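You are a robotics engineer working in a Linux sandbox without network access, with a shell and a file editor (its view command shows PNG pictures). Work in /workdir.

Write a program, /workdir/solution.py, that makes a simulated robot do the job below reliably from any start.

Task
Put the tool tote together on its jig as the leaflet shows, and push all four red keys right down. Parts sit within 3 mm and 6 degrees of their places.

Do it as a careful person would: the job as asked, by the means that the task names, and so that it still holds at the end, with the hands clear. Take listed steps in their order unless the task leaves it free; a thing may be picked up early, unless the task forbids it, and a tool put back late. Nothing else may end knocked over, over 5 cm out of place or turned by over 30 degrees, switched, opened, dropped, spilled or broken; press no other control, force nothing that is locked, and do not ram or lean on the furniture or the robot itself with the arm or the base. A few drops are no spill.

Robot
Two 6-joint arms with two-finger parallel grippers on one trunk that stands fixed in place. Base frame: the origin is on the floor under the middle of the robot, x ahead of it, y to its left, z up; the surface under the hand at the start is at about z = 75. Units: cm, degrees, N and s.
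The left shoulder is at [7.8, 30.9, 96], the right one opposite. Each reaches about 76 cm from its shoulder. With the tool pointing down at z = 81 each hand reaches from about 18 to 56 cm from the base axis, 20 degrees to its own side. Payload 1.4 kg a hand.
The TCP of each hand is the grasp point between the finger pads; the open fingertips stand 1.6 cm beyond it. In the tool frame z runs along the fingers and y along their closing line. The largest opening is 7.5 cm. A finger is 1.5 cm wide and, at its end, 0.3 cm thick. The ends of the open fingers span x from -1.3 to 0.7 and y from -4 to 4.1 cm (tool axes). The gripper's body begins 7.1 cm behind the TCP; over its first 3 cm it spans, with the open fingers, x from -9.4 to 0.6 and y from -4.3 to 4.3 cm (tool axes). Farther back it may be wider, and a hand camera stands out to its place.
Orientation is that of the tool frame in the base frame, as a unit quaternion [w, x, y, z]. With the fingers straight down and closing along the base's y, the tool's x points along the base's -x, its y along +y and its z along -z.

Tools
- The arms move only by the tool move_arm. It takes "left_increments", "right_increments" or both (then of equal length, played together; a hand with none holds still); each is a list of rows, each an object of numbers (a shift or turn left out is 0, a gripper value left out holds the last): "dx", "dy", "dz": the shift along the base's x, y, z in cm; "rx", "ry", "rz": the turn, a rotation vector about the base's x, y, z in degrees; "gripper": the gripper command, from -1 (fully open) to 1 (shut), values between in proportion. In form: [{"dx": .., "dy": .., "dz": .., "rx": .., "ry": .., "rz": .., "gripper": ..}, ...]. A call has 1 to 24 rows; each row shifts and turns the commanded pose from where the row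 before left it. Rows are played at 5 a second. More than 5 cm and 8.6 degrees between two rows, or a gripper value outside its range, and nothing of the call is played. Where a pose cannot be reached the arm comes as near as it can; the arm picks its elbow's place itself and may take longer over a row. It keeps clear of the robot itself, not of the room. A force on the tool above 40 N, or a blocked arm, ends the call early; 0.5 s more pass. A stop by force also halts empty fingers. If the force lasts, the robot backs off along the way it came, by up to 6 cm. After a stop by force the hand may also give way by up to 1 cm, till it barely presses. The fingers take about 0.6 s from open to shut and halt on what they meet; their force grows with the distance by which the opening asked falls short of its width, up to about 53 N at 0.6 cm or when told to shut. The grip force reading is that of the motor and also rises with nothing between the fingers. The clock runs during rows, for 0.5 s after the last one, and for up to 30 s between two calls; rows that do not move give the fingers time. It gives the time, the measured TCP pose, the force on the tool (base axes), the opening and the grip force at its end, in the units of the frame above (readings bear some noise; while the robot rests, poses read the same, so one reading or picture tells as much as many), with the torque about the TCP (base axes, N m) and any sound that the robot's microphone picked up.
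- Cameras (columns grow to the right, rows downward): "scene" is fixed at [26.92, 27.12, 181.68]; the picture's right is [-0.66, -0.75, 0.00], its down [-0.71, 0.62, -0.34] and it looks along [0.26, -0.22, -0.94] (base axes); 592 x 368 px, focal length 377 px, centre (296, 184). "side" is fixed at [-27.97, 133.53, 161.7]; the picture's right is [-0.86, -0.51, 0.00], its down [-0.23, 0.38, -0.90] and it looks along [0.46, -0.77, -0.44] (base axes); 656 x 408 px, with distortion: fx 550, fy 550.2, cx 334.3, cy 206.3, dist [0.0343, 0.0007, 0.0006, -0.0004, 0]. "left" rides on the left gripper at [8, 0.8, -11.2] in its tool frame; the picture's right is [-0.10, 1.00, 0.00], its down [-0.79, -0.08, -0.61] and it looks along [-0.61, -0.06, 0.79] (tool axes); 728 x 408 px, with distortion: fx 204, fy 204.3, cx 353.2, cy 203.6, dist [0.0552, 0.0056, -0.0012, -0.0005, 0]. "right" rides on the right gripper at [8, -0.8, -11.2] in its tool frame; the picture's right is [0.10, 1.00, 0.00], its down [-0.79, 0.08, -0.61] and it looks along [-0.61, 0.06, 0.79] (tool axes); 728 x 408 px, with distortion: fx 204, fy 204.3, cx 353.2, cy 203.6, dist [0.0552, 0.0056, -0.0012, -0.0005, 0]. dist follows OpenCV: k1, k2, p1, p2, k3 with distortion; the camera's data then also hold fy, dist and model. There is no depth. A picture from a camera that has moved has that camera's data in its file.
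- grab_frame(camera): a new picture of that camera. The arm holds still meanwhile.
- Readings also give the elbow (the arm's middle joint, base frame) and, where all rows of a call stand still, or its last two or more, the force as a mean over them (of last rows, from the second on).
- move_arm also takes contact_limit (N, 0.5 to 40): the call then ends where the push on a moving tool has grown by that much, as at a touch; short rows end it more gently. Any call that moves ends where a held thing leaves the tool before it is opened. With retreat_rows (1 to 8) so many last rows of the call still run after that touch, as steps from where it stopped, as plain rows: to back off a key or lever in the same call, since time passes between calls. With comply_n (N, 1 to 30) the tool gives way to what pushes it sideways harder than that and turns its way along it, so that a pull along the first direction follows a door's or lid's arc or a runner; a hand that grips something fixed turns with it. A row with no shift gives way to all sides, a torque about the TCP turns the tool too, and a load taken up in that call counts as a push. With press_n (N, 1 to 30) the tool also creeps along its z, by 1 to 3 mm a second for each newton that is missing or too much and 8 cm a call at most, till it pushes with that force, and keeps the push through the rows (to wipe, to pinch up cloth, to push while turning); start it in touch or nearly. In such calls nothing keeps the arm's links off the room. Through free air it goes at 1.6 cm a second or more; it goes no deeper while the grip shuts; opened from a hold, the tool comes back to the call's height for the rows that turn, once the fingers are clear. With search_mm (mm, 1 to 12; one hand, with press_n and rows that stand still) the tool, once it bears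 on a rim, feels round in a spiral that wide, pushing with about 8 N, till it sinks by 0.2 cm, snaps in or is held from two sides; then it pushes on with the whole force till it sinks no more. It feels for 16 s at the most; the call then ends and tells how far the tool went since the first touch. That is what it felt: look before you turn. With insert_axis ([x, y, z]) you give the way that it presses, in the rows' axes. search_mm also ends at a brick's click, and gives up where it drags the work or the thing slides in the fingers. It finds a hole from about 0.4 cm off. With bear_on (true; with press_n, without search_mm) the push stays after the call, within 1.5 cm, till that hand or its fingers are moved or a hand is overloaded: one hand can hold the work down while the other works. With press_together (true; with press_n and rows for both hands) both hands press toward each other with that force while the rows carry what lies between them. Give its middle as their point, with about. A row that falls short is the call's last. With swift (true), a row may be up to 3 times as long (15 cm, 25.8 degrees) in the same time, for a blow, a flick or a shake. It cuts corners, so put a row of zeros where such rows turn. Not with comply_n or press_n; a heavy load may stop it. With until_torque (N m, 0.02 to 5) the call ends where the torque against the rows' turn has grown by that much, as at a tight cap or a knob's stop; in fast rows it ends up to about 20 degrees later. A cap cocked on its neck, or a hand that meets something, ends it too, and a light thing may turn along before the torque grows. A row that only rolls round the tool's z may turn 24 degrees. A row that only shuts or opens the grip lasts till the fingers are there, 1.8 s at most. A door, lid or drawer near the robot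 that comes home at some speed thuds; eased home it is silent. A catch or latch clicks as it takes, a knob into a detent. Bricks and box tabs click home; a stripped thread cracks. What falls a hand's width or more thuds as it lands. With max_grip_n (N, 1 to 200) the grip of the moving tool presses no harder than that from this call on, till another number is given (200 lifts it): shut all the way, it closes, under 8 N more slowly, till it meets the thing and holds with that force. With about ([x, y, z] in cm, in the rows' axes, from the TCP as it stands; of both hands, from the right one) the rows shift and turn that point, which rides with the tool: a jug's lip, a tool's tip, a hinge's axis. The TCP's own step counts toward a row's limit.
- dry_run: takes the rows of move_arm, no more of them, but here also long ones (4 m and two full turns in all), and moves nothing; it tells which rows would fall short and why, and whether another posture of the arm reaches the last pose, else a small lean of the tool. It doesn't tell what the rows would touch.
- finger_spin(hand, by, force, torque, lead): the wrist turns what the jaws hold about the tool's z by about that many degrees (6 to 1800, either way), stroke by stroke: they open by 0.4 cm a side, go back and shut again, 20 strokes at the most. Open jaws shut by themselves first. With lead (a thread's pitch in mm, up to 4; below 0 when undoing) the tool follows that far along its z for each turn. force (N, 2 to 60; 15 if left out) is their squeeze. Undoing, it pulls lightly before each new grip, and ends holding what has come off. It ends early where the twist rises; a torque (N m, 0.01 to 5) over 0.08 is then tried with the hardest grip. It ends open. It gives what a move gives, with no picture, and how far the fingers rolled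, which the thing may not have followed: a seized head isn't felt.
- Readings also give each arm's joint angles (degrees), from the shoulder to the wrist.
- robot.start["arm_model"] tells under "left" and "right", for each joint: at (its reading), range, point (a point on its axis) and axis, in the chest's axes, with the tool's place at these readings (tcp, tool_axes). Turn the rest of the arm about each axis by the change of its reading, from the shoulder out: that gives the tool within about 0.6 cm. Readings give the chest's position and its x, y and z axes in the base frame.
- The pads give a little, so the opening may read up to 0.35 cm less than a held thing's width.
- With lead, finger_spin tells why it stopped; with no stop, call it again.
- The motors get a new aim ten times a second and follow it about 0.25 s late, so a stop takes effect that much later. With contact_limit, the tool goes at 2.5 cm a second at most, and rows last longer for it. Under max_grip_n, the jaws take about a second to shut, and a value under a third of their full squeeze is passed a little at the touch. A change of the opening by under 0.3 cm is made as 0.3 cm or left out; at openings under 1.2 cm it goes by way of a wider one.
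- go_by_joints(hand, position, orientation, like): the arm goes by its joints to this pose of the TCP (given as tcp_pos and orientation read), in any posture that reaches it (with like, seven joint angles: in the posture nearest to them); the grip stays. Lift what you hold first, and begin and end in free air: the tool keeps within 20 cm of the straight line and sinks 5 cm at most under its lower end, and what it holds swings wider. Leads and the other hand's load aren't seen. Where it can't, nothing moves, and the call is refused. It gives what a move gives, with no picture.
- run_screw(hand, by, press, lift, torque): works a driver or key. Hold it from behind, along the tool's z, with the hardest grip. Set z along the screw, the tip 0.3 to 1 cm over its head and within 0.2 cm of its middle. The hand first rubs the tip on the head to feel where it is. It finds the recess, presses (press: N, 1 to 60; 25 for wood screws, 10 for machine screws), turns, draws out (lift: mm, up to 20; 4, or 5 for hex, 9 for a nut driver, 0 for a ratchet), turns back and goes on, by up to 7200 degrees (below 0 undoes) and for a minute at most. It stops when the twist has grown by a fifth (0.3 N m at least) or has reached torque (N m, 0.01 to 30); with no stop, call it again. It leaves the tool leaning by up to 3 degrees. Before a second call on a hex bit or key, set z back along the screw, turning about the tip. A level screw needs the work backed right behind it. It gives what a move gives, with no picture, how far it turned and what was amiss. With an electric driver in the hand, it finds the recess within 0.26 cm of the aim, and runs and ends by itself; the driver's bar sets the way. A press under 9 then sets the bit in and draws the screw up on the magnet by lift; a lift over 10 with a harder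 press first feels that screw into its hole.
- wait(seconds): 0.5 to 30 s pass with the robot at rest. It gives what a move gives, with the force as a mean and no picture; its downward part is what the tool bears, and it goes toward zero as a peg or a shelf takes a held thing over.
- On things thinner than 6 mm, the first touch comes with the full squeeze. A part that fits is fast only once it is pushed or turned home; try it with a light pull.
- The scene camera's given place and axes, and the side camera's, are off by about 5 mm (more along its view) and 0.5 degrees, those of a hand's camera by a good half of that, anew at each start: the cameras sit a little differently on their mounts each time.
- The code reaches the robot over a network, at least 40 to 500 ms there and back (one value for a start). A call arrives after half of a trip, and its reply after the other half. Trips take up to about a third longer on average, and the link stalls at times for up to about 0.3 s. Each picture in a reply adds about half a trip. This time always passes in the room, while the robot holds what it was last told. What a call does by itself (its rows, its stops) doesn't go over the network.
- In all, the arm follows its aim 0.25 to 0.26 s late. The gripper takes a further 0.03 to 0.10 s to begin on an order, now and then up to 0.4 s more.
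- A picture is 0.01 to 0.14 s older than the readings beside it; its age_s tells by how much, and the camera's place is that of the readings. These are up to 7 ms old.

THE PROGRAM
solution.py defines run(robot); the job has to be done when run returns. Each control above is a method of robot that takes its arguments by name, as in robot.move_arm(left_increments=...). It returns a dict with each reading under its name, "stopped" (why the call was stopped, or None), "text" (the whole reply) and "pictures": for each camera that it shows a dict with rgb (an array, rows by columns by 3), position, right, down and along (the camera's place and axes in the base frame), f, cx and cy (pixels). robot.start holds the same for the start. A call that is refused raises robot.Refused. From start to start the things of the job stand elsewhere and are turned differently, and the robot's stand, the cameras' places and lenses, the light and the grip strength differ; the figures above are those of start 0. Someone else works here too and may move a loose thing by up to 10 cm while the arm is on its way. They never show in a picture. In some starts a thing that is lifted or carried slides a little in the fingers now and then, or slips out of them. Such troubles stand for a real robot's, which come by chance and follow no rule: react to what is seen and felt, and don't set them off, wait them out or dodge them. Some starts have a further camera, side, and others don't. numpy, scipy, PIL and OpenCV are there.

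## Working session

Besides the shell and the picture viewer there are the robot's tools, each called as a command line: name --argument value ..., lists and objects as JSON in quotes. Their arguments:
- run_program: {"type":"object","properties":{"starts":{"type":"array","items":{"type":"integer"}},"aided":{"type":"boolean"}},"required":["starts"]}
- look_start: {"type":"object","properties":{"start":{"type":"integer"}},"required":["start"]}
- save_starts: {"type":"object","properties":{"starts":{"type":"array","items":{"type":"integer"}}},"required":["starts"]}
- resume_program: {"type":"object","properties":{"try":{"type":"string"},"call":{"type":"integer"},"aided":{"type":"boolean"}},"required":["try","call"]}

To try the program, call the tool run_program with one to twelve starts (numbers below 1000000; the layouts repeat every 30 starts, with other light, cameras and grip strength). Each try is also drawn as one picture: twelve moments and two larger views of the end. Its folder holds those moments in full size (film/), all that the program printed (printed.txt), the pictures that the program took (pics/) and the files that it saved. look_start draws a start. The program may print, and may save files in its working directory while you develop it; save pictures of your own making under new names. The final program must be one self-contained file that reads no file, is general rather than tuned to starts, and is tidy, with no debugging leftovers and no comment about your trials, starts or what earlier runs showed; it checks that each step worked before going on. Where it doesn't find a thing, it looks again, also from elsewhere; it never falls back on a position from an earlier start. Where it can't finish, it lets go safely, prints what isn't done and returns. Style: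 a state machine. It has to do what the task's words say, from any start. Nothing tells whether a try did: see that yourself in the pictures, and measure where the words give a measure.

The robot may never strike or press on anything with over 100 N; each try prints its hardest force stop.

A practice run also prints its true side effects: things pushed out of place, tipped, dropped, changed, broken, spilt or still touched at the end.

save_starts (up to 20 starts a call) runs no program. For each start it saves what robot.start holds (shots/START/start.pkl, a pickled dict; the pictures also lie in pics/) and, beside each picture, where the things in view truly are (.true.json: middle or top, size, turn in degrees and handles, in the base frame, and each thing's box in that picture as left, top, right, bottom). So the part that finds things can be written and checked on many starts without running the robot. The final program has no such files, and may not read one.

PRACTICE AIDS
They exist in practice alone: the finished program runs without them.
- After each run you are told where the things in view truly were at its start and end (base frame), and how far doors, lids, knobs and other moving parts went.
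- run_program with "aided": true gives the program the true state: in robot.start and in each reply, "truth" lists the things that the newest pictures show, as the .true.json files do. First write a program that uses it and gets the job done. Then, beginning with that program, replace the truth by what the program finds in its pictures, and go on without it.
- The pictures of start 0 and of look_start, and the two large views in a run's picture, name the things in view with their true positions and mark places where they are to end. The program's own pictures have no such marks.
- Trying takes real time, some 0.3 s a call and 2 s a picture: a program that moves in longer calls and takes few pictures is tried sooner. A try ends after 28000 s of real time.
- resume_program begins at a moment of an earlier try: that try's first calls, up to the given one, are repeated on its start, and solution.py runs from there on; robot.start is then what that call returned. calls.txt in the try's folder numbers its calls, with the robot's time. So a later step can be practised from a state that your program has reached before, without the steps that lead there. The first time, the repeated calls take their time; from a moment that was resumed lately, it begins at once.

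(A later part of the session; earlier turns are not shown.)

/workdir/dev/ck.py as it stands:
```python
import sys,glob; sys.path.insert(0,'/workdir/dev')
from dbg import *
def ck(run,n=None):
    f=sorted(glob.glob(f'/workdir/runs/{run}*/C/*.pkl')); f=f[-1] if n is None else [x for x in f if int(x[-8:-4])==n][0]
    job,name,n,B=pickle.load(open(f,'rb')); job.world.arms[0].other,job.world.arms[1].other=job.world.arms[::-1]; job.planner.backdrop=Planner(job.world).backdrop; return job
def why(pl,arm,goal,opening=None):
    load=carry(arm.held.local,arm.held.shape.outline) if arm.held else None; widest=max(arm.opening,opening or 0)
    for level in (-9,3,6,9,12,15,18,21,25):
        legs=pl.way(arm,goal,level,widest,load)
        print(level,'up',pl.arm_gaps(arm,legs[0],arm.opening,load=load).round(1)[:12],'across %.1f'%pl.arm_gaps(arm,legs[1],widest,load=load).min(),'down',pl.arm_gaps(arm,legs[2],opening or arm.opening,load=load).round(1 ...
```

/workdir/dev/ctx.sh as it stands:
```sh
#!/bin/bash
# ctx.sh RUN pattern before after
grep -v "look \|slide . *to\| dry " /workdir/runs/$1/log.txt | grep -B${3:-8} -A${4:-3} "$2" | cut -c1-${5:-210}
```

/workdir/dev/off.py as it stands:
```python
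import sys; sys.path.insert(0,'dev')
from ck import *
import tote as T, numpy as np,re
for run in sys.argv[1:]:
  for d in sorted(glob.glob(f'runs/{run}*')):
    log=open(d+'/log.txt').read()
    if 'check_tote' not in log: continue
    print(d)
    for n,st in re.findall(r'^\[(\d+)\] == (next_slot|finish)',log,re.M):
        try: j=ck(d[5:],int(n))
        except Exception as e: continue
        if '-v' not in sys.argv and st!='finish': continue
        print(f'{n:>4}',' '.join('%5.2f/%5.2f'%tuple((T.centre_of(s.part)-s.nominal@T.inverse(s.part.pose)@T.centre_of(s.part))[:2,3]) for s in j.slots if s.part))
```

run_program --starts '[16,18,22,23,26,27]' --aided true

```text
start 16: the program ran to its end; ended at 1526 s after 882 calls; force stops 0; side effects: none; picture: runs/047_start16/film.png
truly, at the start (base frame, cm): tote end middle [51.5, -24.2, 83.4], turned -90.0 degrees; tote handle middle [46.2, 39.8, 76.9], turned 166.0 degrees; tote end middle [51.5, 20.2, 83.4], turned 90.0 degrees; tenon key middle [28.0, 31.4, 76.8], turned 154.0 degrees; tote side middle [46.5, -32.0, 78.6], turned 0.0 degrees; tenon key middle [40.6, 26.4, 76.8], turned -134.0 degrees; tote side middle [46.5, -38.0, 78.6], turned 180.0 degrees; tenon key middle [30.0, 21.4, 76.8], turned -153.0 degrees; tote divider middle [51.5, 27.0, 78.5], turned 0.0 degrees; tenon key middle [34.5, 6.3, 76.8], turned 154.0 degrees; tote divider middle [51.5, 32.5, 78.5], turned 0.0 degrees; tote bottom middle [46.5, -2.0, 78.7], turned -90.0 degrees; tool tote jig board middle [44.0, -2.0, 77.2], turned -90.0 degrees
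truly, at the end (base frame, cm): tote end middle [46.5, -12.7, 83.4], turned -90.0 degrees; tote handle middle [46.5, -1.8, 88.3], turned 90.0 degrees; tote end middle [46.6, 8.8, 83.4], turned 90.0 degrees; tenon key middle [46.5, -14.2, 79.7], turned 90.0 degrees; tote side middle [41.5, -2.0, 82.4], turned 90.0 degrees; tenon key middle [46.6, 10.2, 88.9], turned -90.0 degrees; tote side middle [51.5, -2.0, 82.4], turned -90.0 degrees; tenon key middle [46.4, -14.0, 88.9], turned 90.0 degrees; tote divider middle [46.6, -5.5, 82.3], turned 0.0 degrees; tenon key middle [46.5, 10.2, 79.7], turned -90.0 degrees; tote divider middle [46.5, 1.5, 82.3], turned 0.0 degrees
near side, fit_side: the side has slid in the fingers
left divider, fit_divider: the divider does not go in
right key of the handle, seat_key: no clear way for the right arm
right key of the handle, seat_key: no clear way for the right arm
right key of the handle, seat_key: no clear way for the right arm
right key of the handle, seat_key: no clear way for the right arm
The tote is together, with all four keys down.

start 18: the program ran to its end; ended at 1280 s after 909 calls; force stops 0; side effects: none; picture: runs/047_start18/film.png
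truly, at the start (base frame, cm): tote end middle [56.5, -24.2, 83.4], turned -90.0 degrees; tote handle middle [44.2, 39.6, 76.9], turned 169.0 degrees; tote end middle [56.5, 20.2, 83.4], turned 90.0 degrees; tenon key middle [45.7, 28.8, 76.8], turned -74.0 degrees; tote side middle [51.5, -32.0, 78.6], turned 0.0 degrees; tenon key middle [41.5, 26.9, 78.9], turned -90.0 degrees; tote side middle [51.5, -38.0, 78.6], turned 180.0 degrees; tenon key middle [46.2, 23.9, 76.8], turned 143.0 degrees; tote divider middle [56.5, 27.0, 78.5], turned 0.0 degrees; tenon key middle [40.6, 8.7, 76.8], turned 177.0 degrees; tote divider middle [56.5, 32.5, 78.5], turned 0.0 degrees; tote bottom middle [51.5, -2.0, 78.7], turned -90.0 degrees; tool tote jig board middle [49.0, -2.0, 77.2], turned -90.0 degrees
truly, at the end (base frame, cm): tote end middle [51.4, -12.6, 83.4], turned -90.0 degrees; tote handle middle [51.5, -1.9, 88.3], turned 90.0 degrees; tote end middle [51.5, 8.8, 83.4], turned 90.0 degrees; tenon key middle [51.5, 10.3, 88.9], turned -90.0 degrees; tote side middle [46.5, -1.9, 82.4], turned 90.0 degrees; tenon key middle [51.5, 10.3, 79.7], turned -90.0 degrees; tote side middle [56.5, -1.9, 82.4], turned -90.0 degrees; tenon key middle [51.4, -14.1, 79.7], turned 90.0 degrees; tote divider middle [51.4, -5.4, 82.3], turned 0.0 degrees; tenon key middle [51.4, -14.0, 88.9], turned 90.0 degrees; tote divider middle [51.4, 1.6, 82.3], turned 0.0 degrees
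left divider, fit_divider: the divider does not go in
handle, check_fit: the handle is not in its place
The tote is together, with all four keys down.

start 22: the program ran to its end; ended at 1259 s after 890 calls; force stops 0; side effects: none; picture: runs/047_start22/film.png
truly, at the start (base frame, cm): tote end middle [56.5, -19.2, 83.4], turned -90.0 degrees; tote handle middle [50.5, 44.0, 76.9], turned 0.0 degrees; tote end middle [56.5, 25.2, 83.4], turned 90.0 degrees; tenon key middle [33.9, 35.5, 76.8], turned 2.0 degrees; tote side middle [51.5, -27.0, 78.6], turned 0.0 degrees; tenon key middle [46.1, 32.3, 76.8], turned -87.0 degrees; tote side middle [51.5, -33.0, 78.6], turned 180.0 degrees; tenon key middle [37.8, 24.8, 76.8], turned 108.0 degrees; tote divider middle [56.5, 32.0, 78.5], turned 0.0 degrees; tenon key middle [32.3, 22.7, 76.8], turned 178.0 degrees; tote divider middle [56.5, 37.5, 78.5], turned 0.0 degrees; tote bottom middle [51.5, 3.0, 78.7], turned -90.0 degrees; tool tote jig board middle [49.0, 3.0, 77.2], turned -90.0 degrees
truly, at the end (base frame, cm): tote end middle [51.4, -7.8, 83.4], turned -91.0 degrees; tote handle middle [51.5, 2.8, 88.3], turned -91.0 degrees; tote end middle [51.6, 13.7, 83.4], turned 90.0 degrees; tenon key middle [51.6, 15.2, 79.7], turned -90.0 degrees; tote side middle [46.5, 2.9, 82.4], turned 89.0 degrees; tenon key middle [51.6, 15.0, 88.9], turned -90.0 degrees; tote side middle [56.5, 2.8, 82.4], turned -91.0 degrees; tenon key middle [51.3, -9.4, 88.9], turned 91.0 degrees; tote divider middle [51.5, -0.6, 82.3], turned -1.0 degrees; tenon key middle [51.4, -9.2, 79.7], turned 89.0 degrees; tote divider middle [51.6, 6.4, 82.3], turned -1.0 degrees
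left divider, fit_divider: the divider does not go in
The tote is together, with all four keys down.

start 23: the program ran to its end; ended at 955 s after 668 calls; force stops 0; side effects: none; picture: runs/047_start23/film.png
truly, at the start (base frame, cm): tote end middle [51.5, -24.2, 83.4], turned -90.0 degrees; tote handle middle [45.5, 39.0, 76.9], turned 0.0 degrees; tote end middle [51.5, 20.2, 83.4], turned 90.0 degrees; tenon key middle [36.2, 34.9, 76.8], turned -1.0 degrees; tote side middle [46.5, -32.0, 78.6], turned 0.0 degrees; tenon key middle [26.9, 29.6, 76.8], turned 20.0 degrees; tote side middle [46.5, -38.0, 78.6], turned -180.0 degrees; tenon key middle [26.8, 20.0, 76.8], turned 178.0 degrees; tote divider middle [51.5, 27.0, 78.5], turned 0.0 degrees; tenon key middle [41.8, 19.8, 77.2], turned -92.0 degrees; tote divider middle [51.5, 32.5, 78.5], turned 0.0 degrees; tote bottom middle [46.5, -2.0, 78.7], turned -90.0 degrees; tool tote jig board middle [44.0, -2.0, 77.2], turned -90.0 degrees
truly, at the end (base frame, cm): tote end middle [46.4, -12.6, 83.4], turned -90.0 degrees; tote handle middle [45.5, 39.0, 76.9], turned 0.0 degrees; tote end middle [46.5, 8.8, 83.4], turned 90.0 degrees; tenon key middle [36.2, 34.9, 76.8], turned -1.0 degrees; tote side middle [46.5, -32.0, 78.6], turned 0.0 degrees; tenon key middle [26.9, 29.6, 76.8], turned 20.0 degrees; tote side middle [46.5, -38.0, 78.6], turned -180.0 degrees; tenon key middle [26.8, 20.0, 76.8], turned 178.0 degrees; tote divider middle [51.5, 27.0, 78.5], turned 0.0 degrees; tenon key middle [34.3, 10.3, 77.2], turned 135.0 degrees; tote divider middle [51.5, 32.5, 78.5], turned 0.0 degrees
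left key of the bottom, relay: the part keeps lying badly
left key of the bottom, relay: the part keeps lying badly
left key of the bottom, relay: the part keeps lying badly
left key of the bottom, relay: the part keeps lying badly
left key of the bottom, relay: the part keeps lying badly
left key of the bottom, relay: the part keeps lying badly
left key of the bottom, relay: the part keeps lying badly
left key of the bottom, relay: the part keeps lying badly
left key of the bottom, relay: the part keeps lying badly
left key of the bottom, relay: the part keeps lying badly
left key of the bottom, relay: the part keeps lying badly
Not done: left key of the bottom, right key of the bottom, far side, near side, right divider, left divider, handle, left key of t

start 26: the program ran to its end; ended at 1256 s after 835 calls; force stops 0; side effects: none; picture: runs/047_start26/film.png
truly, at the start (base frame, cm): tote end middle [56.5, -24.2, 83.4], turned -90.0 degrees; tote handle middle [50.5, 39.0, 76.9], turned 0.0 degrees; tote end middle [56.5, 20.2, 83.4], turned 90.0 degrees; tenon key middle [47.1, 35.6, 76.8], turned 160.0 degrees; tote side middle [51.5, -32.0, 78.6], turned 0.0 degrees; tenon key middle [33.4, 30.4, 76.8], turned -103.0 degrees; tote side middle [51.5, -38.0, 78.6], turned 180.0 degrees; tenon key middle [46.4, 22.8, 76.8], turned -155.0 degrees; tote divider middle [56.5, 27.0, 78.5], turned 0.0 degrees; tenon key middle [38.9, 15.2, 76.8], turned 95.0 degrees; tote divider middle [56.5, 32.5, 78.5], turned 0.0 degrees; tote bottom middle [51.5, -2.0, 78.7], turned -90.0 degrees; tool tote jig board middle [49.0, -2.0, 77.2], turned -90.0 degrees
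truly, at the end (base frame, cm): tote end middle [51.5, -12.8, 83.4], turned -90.0 degrees; tote handle middle [51.5, -2.1, 88.3], turned -90.0 degrees; tote end middle [51.6, 8.7, 83.4], turned 90.0 degrees; tenon key middle [51.6, 10.1, 88.9], turned -90.0 degrees; tote side middle [46.5, -2.1, 82.4], turned 90.0 degrees; tenon key middle [51.5, 10.1, 79.7], turned -90.0 degrees; tote side middle [56.5, -2.0, 82.4], turned -90.0 degrees; tenon key middle [51.5, -14.2, 88.9], turned 91.0 degrees; tote divider middle [51.5, -5.6, 82.3], turned 0.0 degrees; tenon key middle [51.5, -14.3, 79.7], turned 90.0 degrees; tote divider middle [51.5, 1.4, 82.3], turned 0.0 degrees
right key of the handle, fetch: the key is no longer where it was
The tote is together, with all four keys down.

start 27: the program ran to its end; ended at 833 s after 457 calls; force stops 0; side effects: none; picture: runs/047_start27/film.png
truly, at the start (base frame, cm): tote end middle [56.5, -19.2, 83.4], turned -90.0 degrees; tote handle middle [50.5, 44.0, 76.9], turned 0.0 degrees; tote end middle [56.5, 25.2, 83.4], turned 90.0 degrees; tenon key middle [35.4, 39.4, 76.8], turned 59.0 degrees; tote side middle [51.5, -27.0, 78.6], turned 0.0 degrees; tenon key middle [36.7, 32.7, 76.8], turned -69.0 degrees; tote side middle [51.5, -33.0, 78.6], turned 180.0 degrees; tenon key middle [44.9, 28.1, 76.8], turned -116.0 degrees; tote divider middle [56.5, 32.0, 78.5], turned 0.0 degrees; tenon key middle [33.9, 26.0, 76.8], turned -83.0 degrees; tote divider middle [56.5, 37.5, 78.5], turned 0.0 degrees
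truly, at the end (base frame, cm): tote end middle [51.4, -7.7, 83.4], turned -90.0 degrees; tote handle middle [50.5, 44.0, 76.9], turned 0.0 degrees; tote end middle [51.5, 13.8, 83.4], turned 90.0 degrees; tenon key middle [35.4, 39.4, 76.8], turned 59.0 degrees; tote side middle [51.5, -27.0, 78.6], turned 0.0 degrees; tenon key middle [51.4, 15.2, 79.7], turned -90.0 degrees; tote side middle [51.8, -36.1, 78.6], turned -180.0 degrees; tenon key middle [44.9, 28.1, 76.8], turned -116.0 degrees; tote divider middle [56.5, 32.0, 78.5], turned 0.0 degrees; tenon key middle [51.4, -9.1, 79.7], turned 90.0 degrees; tote divider middle [56.5, 37.5, 78.5], turned 0.0 degrees
far side, carry_over: the right arm cannot reach that far
far side, carry_over: the right arm cannot reach that far
far side, carry_over: the right arm cannot reach that far
far side, carry_over: the right arm cannot reach that far
far side, carry_over: the right arm cannot reach that far
far side, carry_over: the right arm cannot reach that far
far side, carry_over: the right arm cannot reach that far
far side, carry_over: the right arm cannot reach that far
far side, carry_over: the right arm cannot reach that far
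far side, carry_over: the right arm cannot reach that far
far side, carry_over: the right arm cannot reach that far
Not done: far side, near side, right divider, left divider, handle, left key of the handle, right key of the handle
```

```bash
cd /workdir && cat src/60_plan.py
```

```text
# ---------------------------------------------------------------- keeping clear of things

# Degrees by which an arm may swing across the robot's front to work down at the board.
MOST_SWING = 60
CROSSING_GAP = 1.8
# The x and z of the front edge of the plate that carries the arms.
TRUNK_EDGE = np.array([16, 85.5])


class Grasp(NamedTuple):
    """A way to take a part: the turn under which it is seen, the tool's pose on it, and the opening."""
    merit: float
    arm: Arm
    part: Body
    turn: np.ndarray
    hold: np.ndarray
    opening: float


def gripped_width(part, hold):
    hold = squared(hold)
    pads = carry(hold, np.array(list(itertools.product((-0.3, 0.15, 0.6), [0], (0.3, 0.65, 1.0, 1.4)))))
    return sum(20 - part.shape.cast(pads - 20 * way, np.tile(way, (len(pads), 1)))[0].min()
               for way in (hold[:3, 1], -hold[:3, 1]))


def backed_off(tool, distance):
    """The tool drawn back, half along its fingers and half upward."""
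    back = Z - 0.7 * tool[:3, 2]
    return shift(np.multiply.outer(distance, back / np.linalg.norm(back))) @ tool


class Planner:
    """Checks and finds ways for a hand, and for what it carries, among the known bodies."""

    def __init__(self, world):
        self.world, self.failed = world, []
        self.backdrop = Shape([box(17.5, 60, -90, 90, -BOARD_THICKNESS, 27)], "white", 50), SAME

    def arm_gaps(self, arm, angles, opening, ignore=(), load=None, more=()):
        """The least gap of the hand, its load and the forearm in each posture; the board may come nearer."""
        world = self.world
        points = hand_points(opening) if load is None else np.vstack([hand_points(opening), load])
        trunk = (carry(arm.flange(angles), points)[..., ::2] - TRUNK_EDGE).max(-1)
        points = carry(arm.place(angles), points)
        joints = carry(arm.base, arm.joint_lines(angles)[0])
        limbs = np.concatenate([np.linspace(joints[..., k, :], joints[..., k + 1, :], 5, axis=-2) for k in (2, 3)], -2)
        more, ignore = [*more, self.backdrop], [*ignore, world.fixed[0]]
        beside = (np.abs(points[..., :2] - BOARD_MIDDLE) - BOARD_REACH).max(-1)
        above = np.minimum(np.maximum(points[..., 2], beside), points[..., 2] + BOARD_THICKNESS)
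        return np.min([world.gaps(points, ignore, 3.0, more).min(-1), above.min(-1) + 0.6, trunk.min(-1),
                       world.gaps(limbs, ignore, 8.0, more).min(-1) - 5], axis=0)

    def in_the_way(self, arm, tools=()):
        """The solids of the other arm and its load, where it is and at further poses."""
        other = arm.other
        return [solid for tool in (other.pose, *tools) for solid in self.world.arm_solids(other, tool)
                + ([(other.held.shape, tool @ other.held.local)] if other.held else [])]

    def ladder(self, arm, foot, opening, load):
        """Postures that rise from a pose for as long as they stay clear, aslant if they must, and their gaps."""
        heights, ladders = np.arange(0, 26, 0.8), []
        rises = [np.outer(heights, Z + slant) for slant in (0 * Z, -0.3 * X, 0.3 * Y, -0.3 * Y, 0.3 * X, -foot[:3, 2])]
        for rise in [*rises, np.outer(heights, Z) - np.outer(np.minimum(heights, 2.4), Z + foot[:3, 2])]:
            rungs = arm.angles_for(shift(rise) @ foot)
            rungs = arm.eased_in(rungs, rungs[:1])
            gaps = self.arm_gaps(arm, rungs, opening, load=load, more=self.in_the_way(arm))
            ladders.append((rungs, gaps, min(gaps[0] - 0.2, 0.8) - np.minimum.accumulate(gaps)))
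            if ladders[-1][2].max() < 0 and gaps.max() > CROSSING_GAP:
                break
        least = max(min(squeeze[5] for _, _, squeeze in ladders), 0) + 1e-6
        ladders = [(rungs[squeeze < min(least, 0.6)], gaps[squeeze < min(least, 0.6)]) for rungs, gaps, squeeze in ladders]
        return max(ladders, key=lambda ladder: (ladder[1].max() > CROSSING_GAP, len(ladder[1])))

    def withdraw(self, arm):
        """Raises an empty hand off whatever it is at."""
        rungs = self.ladder(arm, arm.pose, arm.opening, np.zeros((0, 3)))[0][:6]
        if len(rungs) > 1:
            arm.sweep(rungs, 0.8)

    def objection(self, arm, postures):
        """What the robot would have against running through some postures."""
        postures = postures[np.unique(np.linspace(0, len(postures) - 1, 22).round().astype(int))]
        text = arm.robot.dry_run(**{arm.name + "_increments": arm.rows(postures, (99, 180))})["text"]
        return text if "would meet" in text else ""

    def crossings(self):
        """Heights at which to cross over, each with two bends to the path and the gap to keep: the plainest first."""
        levels, random = (-9, 3, 6, 9, 12, 15, 18, 21, 25, 30), np.random.default_rng(0)
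        yield from ((level, np.zeros((2, 6)), CROSSING_GAP) for level in levels)
        for k in range(300):
            bends = random.normal(size=(2, 6)) * [[1], [0.5]] * (12, 20, 20, 20, 12, 12) * min(0.4 + k / 100, 1.5) * DEG
            yield random.choice(levels), bends, CROSSING_GAP if k < 150 else 1.0

    def travel(self, arm, goal, opening=None):
        """Takes the hand to a pose by the lowest way that is clear: up, across by the joints, and down."""
        if arm.room(arm.angles_for(goal)) < -3:
            raise Setback(f"the {arm.name} arm cannot reach that far")
        load = carry(arm.held.local, arm.held.shape.outline) if arm.held else np.zeros((0, 3))
        widest, more, objections = max(arm.opening, opening or 0), self.in_the_way(arm), 0
        ladders = [self.ladder(arm, arm.pose, arm.opening, load), self.ladder(arm, goal, opening or arm.opening, load)]
        levels = [carry(arm.place(rungs), np.vstack([hand_points(widest), load]))[..., 2].min(1) for rungs, _ in ladders]
        for level, bends, margin in self.crossings():
            (up, up_gaps), (down, down_gaps) = [[column[:np.sum(heights < level) + 1] for column in ladder]
                                                for ladder, heights in zip(ladders, levels)]
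            ends = np.array([up[-1], down[-1]])
            shares = np.linspace(0, 1, int((np.ptp(ends, axis=0).max() + 3 * np.abs(bends).max()) / (2 * DEG)) + 2)
            across = np.c_[1 - shares, shares] @ ends + np.sin(np.outer(shares, (np.pi, 2 * np.pi))) @ bends
            across = arm.eased_in(across, ends)
            gaps = self.arm_gaps(arm, across, widest, load=load, more=more)
            if gaps.min() > margin and objections < 20:
                if not self.objection(arm, np.vstack([up[::3], across, down[::-3]])):
                    break
                objections += 1
        else:
            raise Setback(f"no clear way for the {arm.name} arm")
        for leg, gaps, width in ((up, up_gaps, None), (across, gaps, opening), (down[::-1], down_gaps, None)):
            if len(leg) > 1:
                arm.sweep(leg, 2.6 if gaps.min() > 1.5 else 1.3, width)

    def shown(self, arm, spots, tools, margin):
        """For each pose of an open hand, which spots lie within its picture and not behind its fingers."""
        eye, hand = arm.mount[:3, 3], self.world.hand_solids(arm, SAME, OPEN - margin / 25)
        free = np.isinf(cast(hand, eye, (carry(inverse(tools), spots) - eye).reshape(-1, 3))[0])
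        return free.reshape(len(tools), -1) & arm.lens.contains(arm.lens.project(spots, tools @ arm.mount), margin)

    def vantage(self, arm, spots, toward, distance, busy=()):
        """A pose from which the camera sees the spots, as nearly as it can from the given side and
        distance, and clear of the poses that the other hand is about to take."""
        world, other = self.world, arm.other
        tools = np.array([tool_at((0, 0, 0), heading, lean)
                          for heading in range(-90, 91, 15) for lean in range(-12, 61, 12)])
        sights = np.array([(across, -up, 1) for across in (-0.9, -0.45, 0, 0.45, 0.9) for up in (0.15, 0.55)])
        sights /= np.linalg.norm(sights, axis=1, keepdims=True)
        cameras, scales = tools @ arm.mount, np.array([1, 1.25, 1.55])[:, None, None]
        lines = sights @ np.swapaxes(cameras[:, :3, :3], 1, 2)
        eyes = spots.mean(0) - distance * scales[..., None] * lines
        tools = (shift(eyes - cameras[:, None, :3, 3]) @ tools[:, None]).reshape(-1, 4, 4)
        eyes, angles = eyes.reshape(-1, 3), arm.angles_for(tools)
        costs = np.arccos(np.clip(-lines @ toward / np.linalg.norm(toward), -1, 1)) + 0.6 * (scales - sights[:, 2])
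        costs = costs.ravel() + 4 * (1 - self.shown(arm, spots, tools, 25).mean(1))
        costs += 0.08 * np.linalg.norm(angles - arm.angles, axis=1)
        order = np.argsort(costs)
        order = order[(arm.room(angles[order]) > 3) & (angles[order, 2] > LEAST_BEND + EASY_MARGIN[2])]
        more = self.in_the_way(arm, busy) if len(busy) else []
        solids = [body.solid for body in world.bodies] + (world.arm_solids(other) if len(busy) else [])
        for batch in np.array_split(order, len(order) // 150 + 1):
            batch = batch[world.gaps(carry(tools[batch], hand_points(OPEN)[::11]), more=[*more, self.backdrop]).min(1) > 2.5]
            if not len(batch):
                continue
            sight = (spots - eyes[batch, None]).reshape(-1, 3)
            far = np.linalg.norm(sight, axis=1)
            hidden = cast(solids, np.repeat(eyes[batch], len(spots), 0), sight / far[:, None])[0] < far - 0.3
            hidden = hidden.reshape(len(batch), -1).mean(1)
            for k in np.argsort(costs[batch] + 3 * hidden)[:25]:
                if hidden[k] < 0.6 and self.arm_gaps(arm, angles[batch[k]], OPEN, more=more) > 2.2:
                    if not len(busy) or self.arms_pass(arm, angles[batch[k]], busy):
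                        return tools[batch[k]]
        return None

    def arms_pass(self, arm, angles, busy):
        """Whether the robot lets an arm take a posture, with room to spare, and the other one its poses."""
        other = arm.other
        postures = np.vstack([other.angles, other.angles_for(busy)])
        forearms = [np.linspace(*np.moveaxis(which.joint_lines(at)[0][..., 2:4, :], -2, 0), 8).reshape(-1, 3)
                    for which, at in ((arm, angles), (other, postures))]
        if cKDTree(forearms[0]).query(forearms[1])[0].min() < 20:
            return False
        own = arm.rows(np.linspace(arm.angles, angles + (3 * DEG * -arm.sign, 0, 0, 0, 0, 0), 8), (99, 180))
        theirs = other.rows(postures, (99, 180))
        reply = arm.robot.dry_run(**{arm.name + "_increments": own + [{}] * len(theirs),
                                     other.name + "_increments": [{}] * len(own) + theirs})
        return "other arm" not in reply["text"]

    def approach(self, part, hold):
        """How far the hand must back off from a hold to be clear of the part."""
        distances = np.arange(2, 9, 0.5)
        tips = carry(inverse(part.pose) @ backed_off(part.pose @ hold, distances), hand_points(0.0)[:40])
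        clear = part.shape.distance(tips.reshape(-1, 3)).reshape(len(distances), -1).min(1) > 0.9
        return distances[np.argmax(clear)]

    def merit(self, arm, tools, opening, ignore):
        """From 0 to 1 by how easily the hand gets to these poses; below 0 if it does not."""
        angles = arm.angles_for(tools)
        room = (min(arm.room(angles).min(), MOST_SWING + (arm.sign * angles[..., 0]).min() / DEG) + 2) / 10
        return room if room < 0 else min(room, (self.arm_gaps(arm, angles, opening, ignore).min() - 0.1) / 0.6, 1)

    def grasps(self, arm, part, holds, place=None):
        """The ways to take a part where it is, or at another place, with one of the holds; the best first."""
        found = []
        for (rank, hold), turn in itertools.product(enumerate(holds), KINDS[part.name].turns):
            tool = (part.pose if place is None else place) @ turn @ hold
            if tool[2, 2] > -0.4 or abs(tool[2, 1]) > 0.6 or arm.room(arm.angles_for(tool)) < -2:
                continue
            for slack, loss in ((2.2, 0), (1.4, 0.1), (0.8, 0.3)):
                opening = round(gripped_width(part, hold) + slack, 1)
                if not 0 < opening <= OPEN or part.shape.distance(carry(hold, hand_points(opening))).min() < 0.18:
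                    break
                merit = self.merit(arm, backed_off(tool, np.linspace(0, self.approach(part, hold), 4)), opening, [part])
                loss += 0.3 * sum(np.abs(apart(tool, other) / spread(2, 20)).max() < 1 for other in self.failed)
                if merit > 0:
                    found.append(Grasp(merit - loss - 0.2 * rank / len(holds), arm, part, turn, hold, opening))
                if merit > 0.85:
                    break
            if sum(grasp.merit > 0.85 for grasp in found) > 7:
                break
        return sorted(found, key=lambda grasp: -grasp.merit)

    def free_places(self, part, sign):
        """Poses on free stretches of the board, the handiest for the arm on that side first."""
        rest = KINDS[part.name].rests[0]
        if part.name == "key":
            spots = [(x, y + 3 * sign) for x in (-13, -16.5) for y in (0, -5, 5, -10, 10)]
            headings = [-90 - sign * angle for angle in (20, -5, 50, 90, -45, 135, -90, 180)]
        elif part.name == "handle":
            spots, headings = [(-2, 41), (-4, 39), (-1, 43), (-14.5, 8), (-17, 8), (-15, 0)], (0, 90, 70, 110)
        else:
            spots = itertools.product((-12, -6, 0, 6), sign * np.arange(-9, 43, 3))
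            spots = sorted((spot for spot in spots if spot[0] < -10 or abs(spot[1]) > 19),
                           key=lambda spot: np.linalg.norm(spot - part.pose[:2, 3]))
            rest, headings = SAME, sorted((0, 180, 90, -90), key=lambda angle: -spin("z", angle * DEG)[:3, 0] @ part.pose[:3, 0])
        for heading, spot in itertools.product(headings, spots):
            place = shift(*spot, 0) @ spin("z", heading * DEG) @ rest
            points = carry(place, part.shape.outline)
            if (np.abs(points[:, :2] - BOARD_MIDDLE) < BOARD_REACH).all() and \
                    self.world.gaps(points, [part, self.world.fixed[0]]).min() > (2.5 if part.name == "key" else 1.0):
                yield place

    def handy_places(self, part, arm, holds):
        """The free places at which the arm could take a part with one of the holds."""
        return list(itertools.islice((place for place in self.free_places(part, arm.sign) if any(
            grasp.merit > 0.6 for grasp in self.grasps(arm, part, holds, place))), 16))

    def setting_down(self, arm, part, hold, place, tilts):
        """The pose in which a hand can leave a part at a place, tilted about its length if it is to roll over."""
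        for turn, tilt in itertools.product(KINDS[part.name].turns, tilts):
            goal = place @ turn @ spin("z" if part.name == "key" else "x", tilt * DEG)
            goal = shift(0, 0, -carry(goal, part.shape.points)[:, 2].min()) @ goal
            tools = backed_off(goal @ hold, np.array([0, 2, 4]))
            if tools[0, 2, 2] < -0.4 and self.merit(arm, tools, gripped_width(part, hold) + 0.8, [part]) > 0.4:
                return goal
        return None

    def relay(self, part, arm, holds):
        """A grasp on a part, and where to set it down so that the arm can then take it with one of the holds;
        failing that, so that it lies in the open and better turned."""
        lifts = [grasp for mover in self.world.arms for grasp in self.grasps(mover, part, KINDS[part.name].lifts or holds)]
        if not lifts:
            return None
        handy, places = self.handy_places(part, arm, holds), list(self.free_places(part, arm.sign))
        tilts = (48, -48) if abs(part.pose[2, gripped_axis(holds[0])]) > 0.7 else (0,)
        plans = []
        for choice, loss in ((handy, 0), (places, 0.4)):
            for grasp in sorted(lifts, key=lambda grasp: -grasp.merit):
                if plans and grasp.merit - loss < plans[-1][0].merit:
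                    break
                goals = (self.setting_down(grasp.arm, part, squared(grasp.hold), place, tilts) for place in choice)
                goal = next((goal for goal in goals if goal is not None), None)
                if goal is not None:
                    plans.append((grasp._replace(merit=grasp.merit - loss), goal))
        return plans[-1] if plans else None

    def plan(self, parts, arm, holds):
        """The best grasps on the parts, each with None, or with the place to set the part down at first."""
        plans = [(grasp, None) for part in parts for grasp in self.grasps(arm, part, holds)[:1]]
        if not any(grasp.merit > 0.55 for grasp, _ in plans):
            plans += filter(None, (self.relay(part, arm, holds) for part in parts))
        return plans

    def obstacles(self, slot, shape):
        """The loose parts that lie where a part has to pass to get into its slot."""
        frames = np.concatenate([between(a, b, np.linspace(0, 1, 12)) for a, b in zip(slot.way, slot.way[1:])])
        swept = carry(frames, shape.outline).reshape(-1, 3)
        return [part for part in self.world.parts if part.known and not part.slot and not slot.has_taken(part)
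                and part.shape.distance(carry(inverse(part.pose), swept)).min() < 0.7]
```

```bash
cd /workdir && cat src/45_leaflet.py; python dev/off.py 047
```

```text
# ---------------------------------------------------------------- what the leaflet asks for

CONTACT = shift(0.15, 0, 1.0)
SAME, HALF_TURN, QUARTER_TURN = np.eye(4), spin("z", np.pi), spin("z", np.pi / 2)
OVERTURN = spin("x", np.pi)


def centre_of(part):
    return part.pose @ shift((part.shape.low + part.shape.high) / 2)


def hold_at(spot, heading, lean, roll=0):
    """The tool whose pads meet at a spot."""
    return tool_at(spot, heading, lean, roll) @ inverse(CONTACT)


def lying(height, axis="x", angle=0):
    return shift(0, 0, height) @ spin(axis, angle * DEG)


def holds_from_above(rest, spots, headings, leans=(0, 15, 30), skews=((0, 0),)):
    """Holds on a part that lies on the board, with the fingertips just clear of the board.

    A skew turns the fingers off the part's axes: about the vertical, and to the side."""
    return tuple(inverse(rest) @ shift(*spot, 0.2 + 0.6 * (np.cos(lean * DEG) + abs(np.sin(lean * DEG))) + 0.022 * abs(tilt))
                 @ spin("z", (heading + turn) * DEG) @ spin("x", tilt * DEG) @ hold_at((0, 0, 0), 0, lean)
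                 for turn, tilt in skews for spot in spots for lean in leans for heading in headings)


def gripped_axis(hold):
    return np.abs(hold[:3, 1]).argmax()


def squared(hold):
    """The hold once the pads have centred and squared the part between them."""
    pads, axis = hold @ CONTACT, gripped_axis(hold)
    turn = Rotation.align_vectors(np.eye(3)[axis] * np.sign(pads[axis, 1]), pads[:3, 1])[0].as_matrix()
    return pose(turn @ pads[:3, :3], pads[:3, 3] * (np.arange(3) != axis)) @ inverse(CONTACT)


class Kind(NamedTuple):
    """Weight, the turns that leave such a part the same, the ways in which it can lie on the board
    with the likeliest first, and holds that serve to move it about."""
    weight: float
    turns: tuple
    rests: tuple
    lifts: tuple = ()


KEY_FLAT, KEY_ON_EDGE = lying(0.7, "x", 90), lying(1.1, "y", 90)
ANY_LEAN, TURNED = (0, 15, 30, 45, -12), ((0, 0), (20, 0), (-20, 0))
SKEWED = TURNED + tuple(itertools.product((0, 20, -20), (14, -14)))
KINDS = dict(
    end=Kind(1.2, (SAME,), (lying(0.7, "x", 90), lying(0.7, "x", -90), SAME)),
    side=Kind(0.5, (SAME,), (lying(0.5, "x", 90), lying(0.5, "x", -90), SAME)),
    divider=Kind(0.2, (SAME, HALF_TURN), (lying(0.4, "x", 90), SAME)),
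    handle=Kind(0.6, (SAME, HALF_TURN, OVERTURN, OVERTURN @ HALF_TURN), (lying(0.8), lying(1.1, "x", 90)),
                holds_from_above(lying(0.8), [(0, 0), (-4, 0), (-8, 0)], (0, 180))
                + holds_from_above(lying(0.4, "x", 90), [(0, 0), (-4, 0)], (0, 180))),
    key=Kind(0.05, (SAME, HALF_TURN), (KEY_FLAT, KEY_ON_EDGE),
             holds_from_above(KEY_FLAT, [(0, -1.3)], (90, -90), ANY_LEAN)
             + holds_from_above(lying(0.4, "y", 90), [(1.3, 0)], (0, 180), ANY_LEAN)
             + holds_from_above(KEY_FLAT, [(0, 0)], (0, 180), (0, -12, -24), TURNED)
             + holds_from_above(KEY_ON_EDGE, [(0, 0)], (90, -90), ANY_LEAN)
             + holds_from_above(KEY_FLAT, [(0, -2.1), (0, 1.2)], (90, -90), ANY_LEAN, SKEWED)))

HANDLE_END_HOLDS = [inverse(QUARTER_TURN) @ hold_at((0, 13.8, 0.1), -90, lean) for lean in (35, 28, 42, 20, 13)]


class Fit(NamedTuple):
    """How far short of its place a part is once its hosts guide it, how far it can then be off its line,
    and how loosely it sits in the end."""
    entry: float
    play: float
    slack: np.ndarray


FITS = dict(end=Fit(4.2, 0.7, spread((0.05, 0.15, 0.01), (0.4, 0.1, 1.0))),
            key=Fit(1.8, 0.6, spread((0.04, 0.08, 0.3), (1.5, 0.5, 1.0))),
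            side=Fit(7.3, 0.38, spread((0.06, 0.1, 0.12), (0.5, 0.8, 0.3))),
            divider=Fit(4.2, 0.45, spread((0.08, 0.08, 0.12), (0.8, 0.5, 0.8))),
            handle=Fit(24.5, 1.0, spread((0.06, 0.2, 0.04), (0.2, 1.0, 0.3))))


class Slot:
    """The place of one part in the tote: which hand fits it, by what way and with which holds,
    and the spots of the parts already there that take it."""

    def __init__(self, label, kind, sign, goal, way, tools, hosts):
        self.label, self.kind, self.sign, self.nominal, self.hosts = label, kind, sign, goal, hosts
        self.offsets = np.array(way, float)
        self.holds = [inverse(goal) @ tool for tool in tools]
        self.part, self.setbacks, self.relays = None, 0, 0

    @property
    def goal(self):
        """Where the part belongs, given where its hosts truly are."""
        spots = np.array([spot for _, spot in self.hosts], float)
        moves = np.array([carry(host.part.pose @ inverse(host.nominal), spot[None])[0] - spot
                          for (host, _), spot in zip(self.hosts, spots)])
        span = spots[-1] - spots[0]
        turn = np.cross(span, moves[-1] - moves[0]) / (span @ span + 1e-9)
        step = np.r_[moves.mean(0) * (1, 1, self.kind in ("key", "handle")), turn * (self.kind == "handle", 0, 1)]
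        return shift(spots.mean(0)) @ twist(step) @ shift(-spots.mean(0)) @ self.nominal

    @property
    def way(self):
        return shift(self.offsets) @ self.goal

    @property
    def inward(self):
        return -np.sign(self.offsets[-2]) * np.eye(3)[np.abs(self.offsets[-2]).argmax()]

    def short_by(self, part):
        """How far a part still has to slide in."""
        return (self.goal - part.pose)[:3, 3] @ self.inward

    def astray(self, part):
        """Above 1 if a part is farther off the line into its place than it could be in there."""
        offset = apart(self.goal, part.pose)
        return max(np.abs(offset[:3] * (self.inward == 0)).max() / FITS[self.kind].play, np.linalg.norm(offset[3:]) / (12 * DEG))

    def is_near(self, part):
        return self.astray(part) < 4 and -1 < self.short_by(part) < FITS[self.kind].entry + 5

    def has_taken(self, part):
        return self.astray(part) < 1 and -1 < self.short_by(part) < FITS[self.kind].entry + 0.25

    def seats(self, part):
        """Where else on its way in a part that was left there may have come to rest."""
        depths = np.unique(np.maximum(self.short_by(part) + np.array([-99, -1.2, -0.6, 0, 0.6]), 0))
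        return shift(np.outer(-depths, self.inward)) @ self.goal

    def is_met(self):
        """Whether the part sits in its place."""
        offset = apart(self.goal @ inverse(self.part.pose) @ centre_of(self.part), centre_of(self.part))
        return offset[:3] @ self.inward < 0.22 and np.linalg.norm(offset[:3]) < 0.6 and np.linalg.norm(offset[3:]) < 6 * DEG


def leaflet():
    """The slots in the order of the leaflet; sign is 1 for the left hand and -1 for the right."""
    names = {1: "left", -1: "right"}
    bottom = Slot("bottom", "bottom", 1, SAME, [], [], [])

    def end(s):
        return Slot(f"{names[s]} end", "end", s, shift(0, s * END_Y, 0) @ (SAME if s > 0 else HALF_TURN),
                    [(0, 5.6 * s, 2.4), (0, 5.4 * s, 0), (0, 0, 0)],
                    [hold_at((-0.8, s * END_Y, 9), 0, lean) for lean in (35, 45, 25)], [(bottom, (0, 14 * s, 3))])

    def key(s, host, level):
        return Slot(f"{names[s]} key of the {host.label}", "key", s, shift(0, s * KEY_Y, level - KEY_NECK),
                    [(0, 0.4 * s, 4.2), (0, 0, 0)],
                    [hold_at((0, s * (KEY_Y + 0.3), level + 1.3), -90 * s, lean, 180) for lean in (45, 40, 50)],
                    [(host, (0, s * KEY_Y, level))])

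    def side(name, s, y, leans):
        return Slot(f"{name} side", "side", -1, shift(s * SIDE_X, 0, FLOOR) @ spin("z", -s * np.pi / 2),
                    [(0, 0, 9.2), (0, 0, 4.6), (0, 0, 0)], [hold_at((s * SIDE_X, y, FLOOR + 3.7), 90, lean) for lean in leans],
                    [(host, (s * SIDE_X, 10.5 * host.sign, 10)) for host in ends])

    def divider(s):
        return Slot(f"{names[s]} divider", "divider", 1, shift(0, s * DIVIDER_Y, FLOOR), [(0, 0, 6), (0, 0, 0)],
                    [hold_at((x, s * DIVIDER_Y, FLOOR + z), 0, lean)
                     for x, z, lean in ((0, 3.6, 40), (0, 3.6, 48), (-1.2, 3.9, 55), (-2, 4.0, 55))],
                    [(host, (0.98 * host.nominal[0, 3], s * DIVIDER_Y, 8.8)) for host in sides])

    ends = [end(1), end(-1)]
    sides = [side("far", 1, 0, (60, 58)), side("near", -1, -1, (32, 40, 50))]
    handle = Slot("handle", "handle", 1, shift(0, 0, HANDLE_Z) @ QUARTER_TURN, [(0, 28.6, 0), (0, 12, 0)],
                  [hold_at((0, 2.4, HANDLE_Z + 0.2), -90, lean) for lean in (30, 22, 38)],
                  [(host, (0, END_Y * host.sign, HANDLE_Z)) for host in ends])
    return [bottom, *ends, key(1, bottom, FLOOR), key(-1, bottom, FLOOR), *sides, divider(-1), divider(1),
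            handle, key(1, handle, HANDLE_Z + 0.8), key(-1, handle, HANDLE_Z + 0.8)]
runs/047_start16
 880 -0.03/-0.05  0.05/ 0.05 -0.07/ 0.02  0.03/ 0.04 -0.01/-0.11  0.01/-0.12 -0.01/-0.14 -0.06/-0.06  0.16/-0.12  0.00/ 0.11  0.10/ 0.01 -0.08/ 0.08
runs/047_start18
 907 -0.06/ 0.03 -0.01/ 0.13 -0.08/ 0.07 -0.00/ 0.09  0.01/-0.04 -0.04/ 0.03 -0.02/-0.06  0.05/ 0.09 -0.05/-0.02 -0.03/ 0.17  0.03/ 0.12 -0.04/ 0.17
runs/047_start22
 888 -0.00/-0.02  0.14/-0.02 -0.12/-0.12  0.11/ 0.06 -0.10/-0.10  0.03/-0.17  0.03/-0.04  0.23/-0.15 -0.10/-0.14 -0.01/-0.24  0.18/-0.06 -0.15/-0.30
runs/047_start26
 833  0.02/-0.06  0.06/ 0.02  0.03/-0.12  0.04/-0.00  0.04/-0.21  0.05/-0.09  0.04/-0.16 -0.09/-0.09 -0.07/-0.16  0.03/-0.07  0.08/-0.00  0.02/-0.07
```

```bash
cd /workdir && dev/ctx.sh 047_start23 "lying badly" 60 0 | head -90 | cut -c1-200
```

```text
[308] == fetch left key of the bottom t=438
[310]  travel l (-13.26 11.31 4.98) miss (-0.15 0.04 0.10 | 0.1 0.0 -0.2) room 25
[311]  confirm key (-12.22 12.32 1.08) true(-12.2 12.3 1.1 y135 t90) est-true(-0.02 0.02 -0.02)
[313]  confirm key (-12.22 12.31 1.08) true(-12.2 12.3 1.1 y135 t90) est-true(-0.02 0.01 -0.02)
[314]  grip l 0 -> 1.33
[314]  took left key merit 0.99 open 3.6 [10]
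[316]  watch key at (-12.23 0.13 -0.34 | 100.7 42.5 -100.0) inhand (-0.04 0.01 -0.09 | -0.1 0.4 -0.1) true(-12.2 12.3 3.3 y136 t90) est-true(-0.04 -0.01 -0.08)
[316] == relay left key of the bottom t=454
[320]  travel l (-14.61 12.63 3.75) miss (0.10 -0.08 0.10 | 0.3 0.1 -0.1) room 6
[321]  watch key at (-13.07 0.96 -0.94 | 98.2 2.6 -71.2) inhand (-0.05 0.00 -0.09 | -0.1 0.4 -0.1) true(-13.1 13.2 2.7 y135 t89) est-true(0.02 -0.08 -0.05)
[323]  watch key at (-12.78 0.65 -1.51 | 98.5 2.2 -70.9) inhand (-0.05 -0.00 -0.08 | -0.0 0.5 -0.1) true(-12.8 12.9 2.1 y135 t90) est-true(0.01 -0.09 -0.02)
[324]  slide l T to (-14.61 12.64 2.22) miss (0.07 -0.10 -0.02 | -0.0 0.3 0.2) F [-0. -0.  2.]
[325]  grip l 2.13 -> 2.11
[330]  travel l (-13.88 7.10 5.58) miss (-0.18 -0.03 0.13 | 0.1 -0.1 -0.1) room 26
[331]  find key (-12.47 12.35 1.07) [-1.    0.    0.01] yaw 45 true(-12.5 12.4 1.1 y135 t90) est-true(0.03 -0.05 -0.03)
[331] == fetch left key of the bottom t=473
[335]  travel l (-13.49 11.35 4.98) miss (0.06 -0.02 0.00 | 0.3 0.0 0.2) room 25
[336]  confirm key (-12.46 12.35 1.07) true(-12.5 12.4 1.1 y135 t90) est-true(0.04 -0.05 -0.03)
[338]  confirm key (-12.46 12.34 1.07) true(-12.5 12.4 1.1 y135 t90) est-true(0.04 -0.06 -0.03)
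[340]  grip l 0 -> 1.33
[340]  took left key merit 0.99 open 3.6 [10]
[342]  watch key at (-12.44 0.07 -0.33 | 100.9 41.5 -100.3) inhand (-0.07 0.00 0.02 | -0.0 -0.0 -0.3) true(-12.4 12.3 3.2 y135 t90) est-true(-0.04 -0.07 0.04)
[342] == relay left key of the bottom t=492
[346]  travel l (-14.65 12.70 3.84) miss (0.13 -0.18 0.01 | -0.1 -0.5 0.1) room 6
[347]  watch key at (-13.09 1.03 -0.82 | 98.4 2.9 -71.9) inhand (-0.07 -0.01 0.03 | -0.0 0.1 -0.3) true(-13.1 13.2 2.8 y135 t90) est-true(0.00 -0.02 -0.04)
[349]  watch key at (-13.06 1.03 -1.85 | 98.9 3.3 -71.6) inhand (-0.07 -0.01 0.04 | 0.0 0.1 -0.3) true(-13.1 13.2 1.7 y135 t90) est-true(0.03 -0.02 0.04)
[350]  slide l T to (-14.65 12.70 2.31) miss (-0.01 0.12 -0.06 | 0.3 -0.2 0.2) F [-0.  0.  1.]
[351]  grip l 2.13 -> 2.11
[356]  travel l (-13.79 6.71 5.64) miss (-0.20 -0.10 -0.00 | 0.1 0.1 -0.3) room 26
[357]  find key (-12.27 12.02 1.08) [-1.    0.    0.01] yaw 45 true(-12.3 12.0 1.1 y135 t90) est-true(0.03 0.02 -0.02)
[357] == fetch left key of the bottom t=510
[359]  travel l (-13.29 11.01 4.99) miss (0.11 -0.06 0.01 | -0.1 -0.1 -0.2) room 25
[360]  confirm key (-12.27 12.02 1.08) true(-12.3 12.0 1.1 y135 t90) est-true(0.03 0.02 -0.02)
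[362]  confirm key (-12.27 12.01 1.08) true(-12.3 12.0 1.1 y135 t90) est-true(0.03 0.01 -0.02)
[363]  grip l 0 -> 1.33
[363]  took left key merit 0.99 open 3.6 [10]
[365]  watch key at (-12.27 -0.17 -0.32 | 101.1 42.2 -100.9) inhand (-0.05 0.01 -0.08 | -0.1 0.2 -0.0) true(-12.3 12.0 3.3 y135 t90) est-true(0.03 -0.00 -0.05)
[365] == relay left key of the bottom t=525
[369]  travel l (-14.62 12.64 3.76) miss (0.22 0.11 0.10 | 0.2 0.3 0.3) room 6
[370]  watch key at (-13.13 0.78 -0.87 | 98.6 2.3 -71.1) inhand (-0.05 0.00 -0.08 | -0.0 0.3 -0.0) true(-13.1 13.0 2.7 y135 t90) est-true(-0.03 -0.06 0.01)
[372]  watch key at (-13.04 0.67 -1.69 | 98.8 2.6 -71.5) inhand (-0.06 -0.00 -0.08 | -0.0 0.4 0.0) true(-13.0 12.9 1.9 y135 t90) est-true(-0.05 -0.07 -0.01)
[373]  slide l T to (-14.61 12.65 2.22) miss (0.00 0.11 -0.12 | 0.1 0.3 0.2) F [-0. -1.  4.]
[374]  grip l 2.13 -> 2.11
[379]  travel l (-13.76 6.83 5.75) miss (0.02 -0.00 -0.08 | 0.5 0.0 -0.3) room 26
[380]  find key (-12.38 12.18 1.08) [-1.  0.  0.] yaw 46 true(-12.4 12.2 1.1 y136 t90) est-true(0.02 -0.02 -0.02)
[380] == fetch left key of the bottom t=543
[382]  travel l (-13.38 11.15 4.99) miss (-0.16 -0.06 0.19 | -0.2 -0.2 -0.1) room 26
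[383]  confirm key (-12.37 12.18 1.08) true(-12.4 12.2 1.1 y136 t90) est-true(0.03 -0.02 -0.02)
[386]  confirm key (-12.37 12.17 1.08) true(-12.4 12.2 1.1 y136 t90) est-true(0.03 -0.03 -0.02)
[388]  grip l 0 -> 1.33
[388]  took left key merit 0.99 open 3.6 [10]
[390]  watch key at (-12.33 0.20 -0.34 | 100.4 42.6 -99.7) inhand (0.01 0.01 -0.06 | -0.1 -0.0 -0.1) true(-12.3 12.4 3.3 y136 t90) est-true(-0.03 -0.03 -0.08)
[390] == relay left key of the bottom t=560
[394]  travel l (-14.67 12.61 3.77) miss (0.00 -0.07 -0.09 | 0.0 0.3 0.2) room 6
[395]  watch key at (-12.94 0.92 -0.68 | 98.7 2.4 -71.2) inhand (0.01 -0.00 -0.06 | -0.1 -0.0 -0.0) true(-12.9 13.2 2.9 y135 t90) est-true(-0.04 -0.12 -0.00)
[397]  watch key at (-13.16 1.04 -1.74 | 98.2 3.2 -71.7) inhand (0.01 -0.00 -0.06 | -0.0 0.1 -0.0) true(-13.2 13.3 1.9 y136 t90) est-true(0.03 -0.10 -0.06)
[398]  slide l T to (-14.67 12.60 2.24) miss (-0.05 -0.01 -0.02 | -0.1 0.0 -0.0) F [-1. -0.  4.]
[399]  grip l 2.13 -> 2.11
[404]  travel l (-13.68 6.89 5.67) miss (-0.22 -0.07 0.04 | 0.3 0.4 -0.2) room 26
[405]  find key (-12.26 12.19 1.07) [-1.    0.    0.01] yaw 47 true(-12.3 12.2 1.1 y137 t90) est-true(0.04 -0.01 -0.03)
[405] ## left key of the bottom, relay: the part keeps lying badly
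[405] == recover left key of the bottom t=578
[407] == next_slot left key of the bottom t=581
[407] == fetch left key of the bottom t=581
[409]  travel l (-13.24 11.14 4.98) miss (0.02 0.03 -0.03 | 0.0 0.0 0.2) room 27
[410]  confirm key (-12.25 12.18 1.08) true(-12.3 12.2 1.1 y137 t90) est-true(0.05 -0.02 -0.02)
[412]  confirm key (-12.26 12.18 1.07) true(-12.3 12.2 1.1 y137 t90) est-true(0.04 -0.02 -0.03)
[414]  grip l 0 -> 1.33
[414]  took left key merit 0.99 open 3.6 [10]
[416]  watch key at (-12.28 0.01 -0.15 | 99.2 43.2 -98.8) inhand (-0.08 -0.01 -0.11 | -0.0 0.1 -0.3) true(-12.3 12.2 3.5 y138 t90) est-true(0.02 -0.02 -0.09)
[416] == relay left key of the bottom t=596
[420]  travel l (-14.58 12.63 3.75) miss (-0.14 0.16 -0.06 | 0.6 0.0 -0.1) room 7
[421]  watch key at (-12.91 0.54 -0.73 | 98.0 2.2 -71.4) inhand (-0.08 -0.01 -0.11 | 0.0 0.2 -0.3) true(-12.9 12.7 2.9 y135 t89) est-true(-0.02 0.01 -0.06)
[423]  watch key at (-13.02 1.02 -1.90 | 98.8 2.8 -71.4) inhand (-0.09 -0.01 -0.11 | 0.0 0.3 -0.3) true(-13.0 13.2 1.7 y135 t90) est-true(-0.03 -0.01 -0.02)
[424]  slide l T to (-14.57 12.64 2.20) miss (0.02 0.10 -0.03 | 0.1 -0.2 0.1) F [0. 1. 1.]
[425]  grip l 2.13 -> 2.11
[430]  travel l (-13.81 6.80 5.70) miss (-0.01 0.05 0.10 | -0.0 -0.2 -0.1) room 25
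[431]  find key (-12.31 12.27 1.08) [-1.    0.01 -0.  ] yaw 47 true(-12.3 12.3 1.1 y137 t90) est-true(-0.01 -0.03 -0.02)
[431] ## left key of the bottom, relay: the part keeps lying badly
[431] == recover left key of the bottom t=614
[433] == next_slot left key of the bottom t=617
[433] == fetch left key of the bottom t=617
[435]  travel l (-13.31 11.22 4.98) miss (0.03 0.01 0.08 | 0.1 -0.1 0.1) room 27
[436]  confirm key (-12.30 12.27 1.08) true(-12.3 12.3 1.1 y137 t90) est-true(-0.00 -0.03 -0.02)
[438]  confirm key (-12.31 12.27 1.08) true(-12.3 12.3 1.1 y137 t90) est-true(-0.01 -0.03 -0.02)
[442]  grip l 0 -> 1.29
[442]  took left key merit 0.99 open 3.6 [10]
[444]  watch key at (-12.41 0.14 -0.35 | 99.5 42.9 -98.9) inhand (0.14 -0.01 0.07 | -0.0 -0.3 -0.2) true(-12.4 12.4 3.3 y137 t90) est-true(-0.01 -0.09 -0.08)
[444] == relay left key of the bottom t=633
[448]  travel l (-14.82 12.56 3.88) miss (0.17 -0.22 -0.08 | 0.3 -0.1 -0.2) room 6
```

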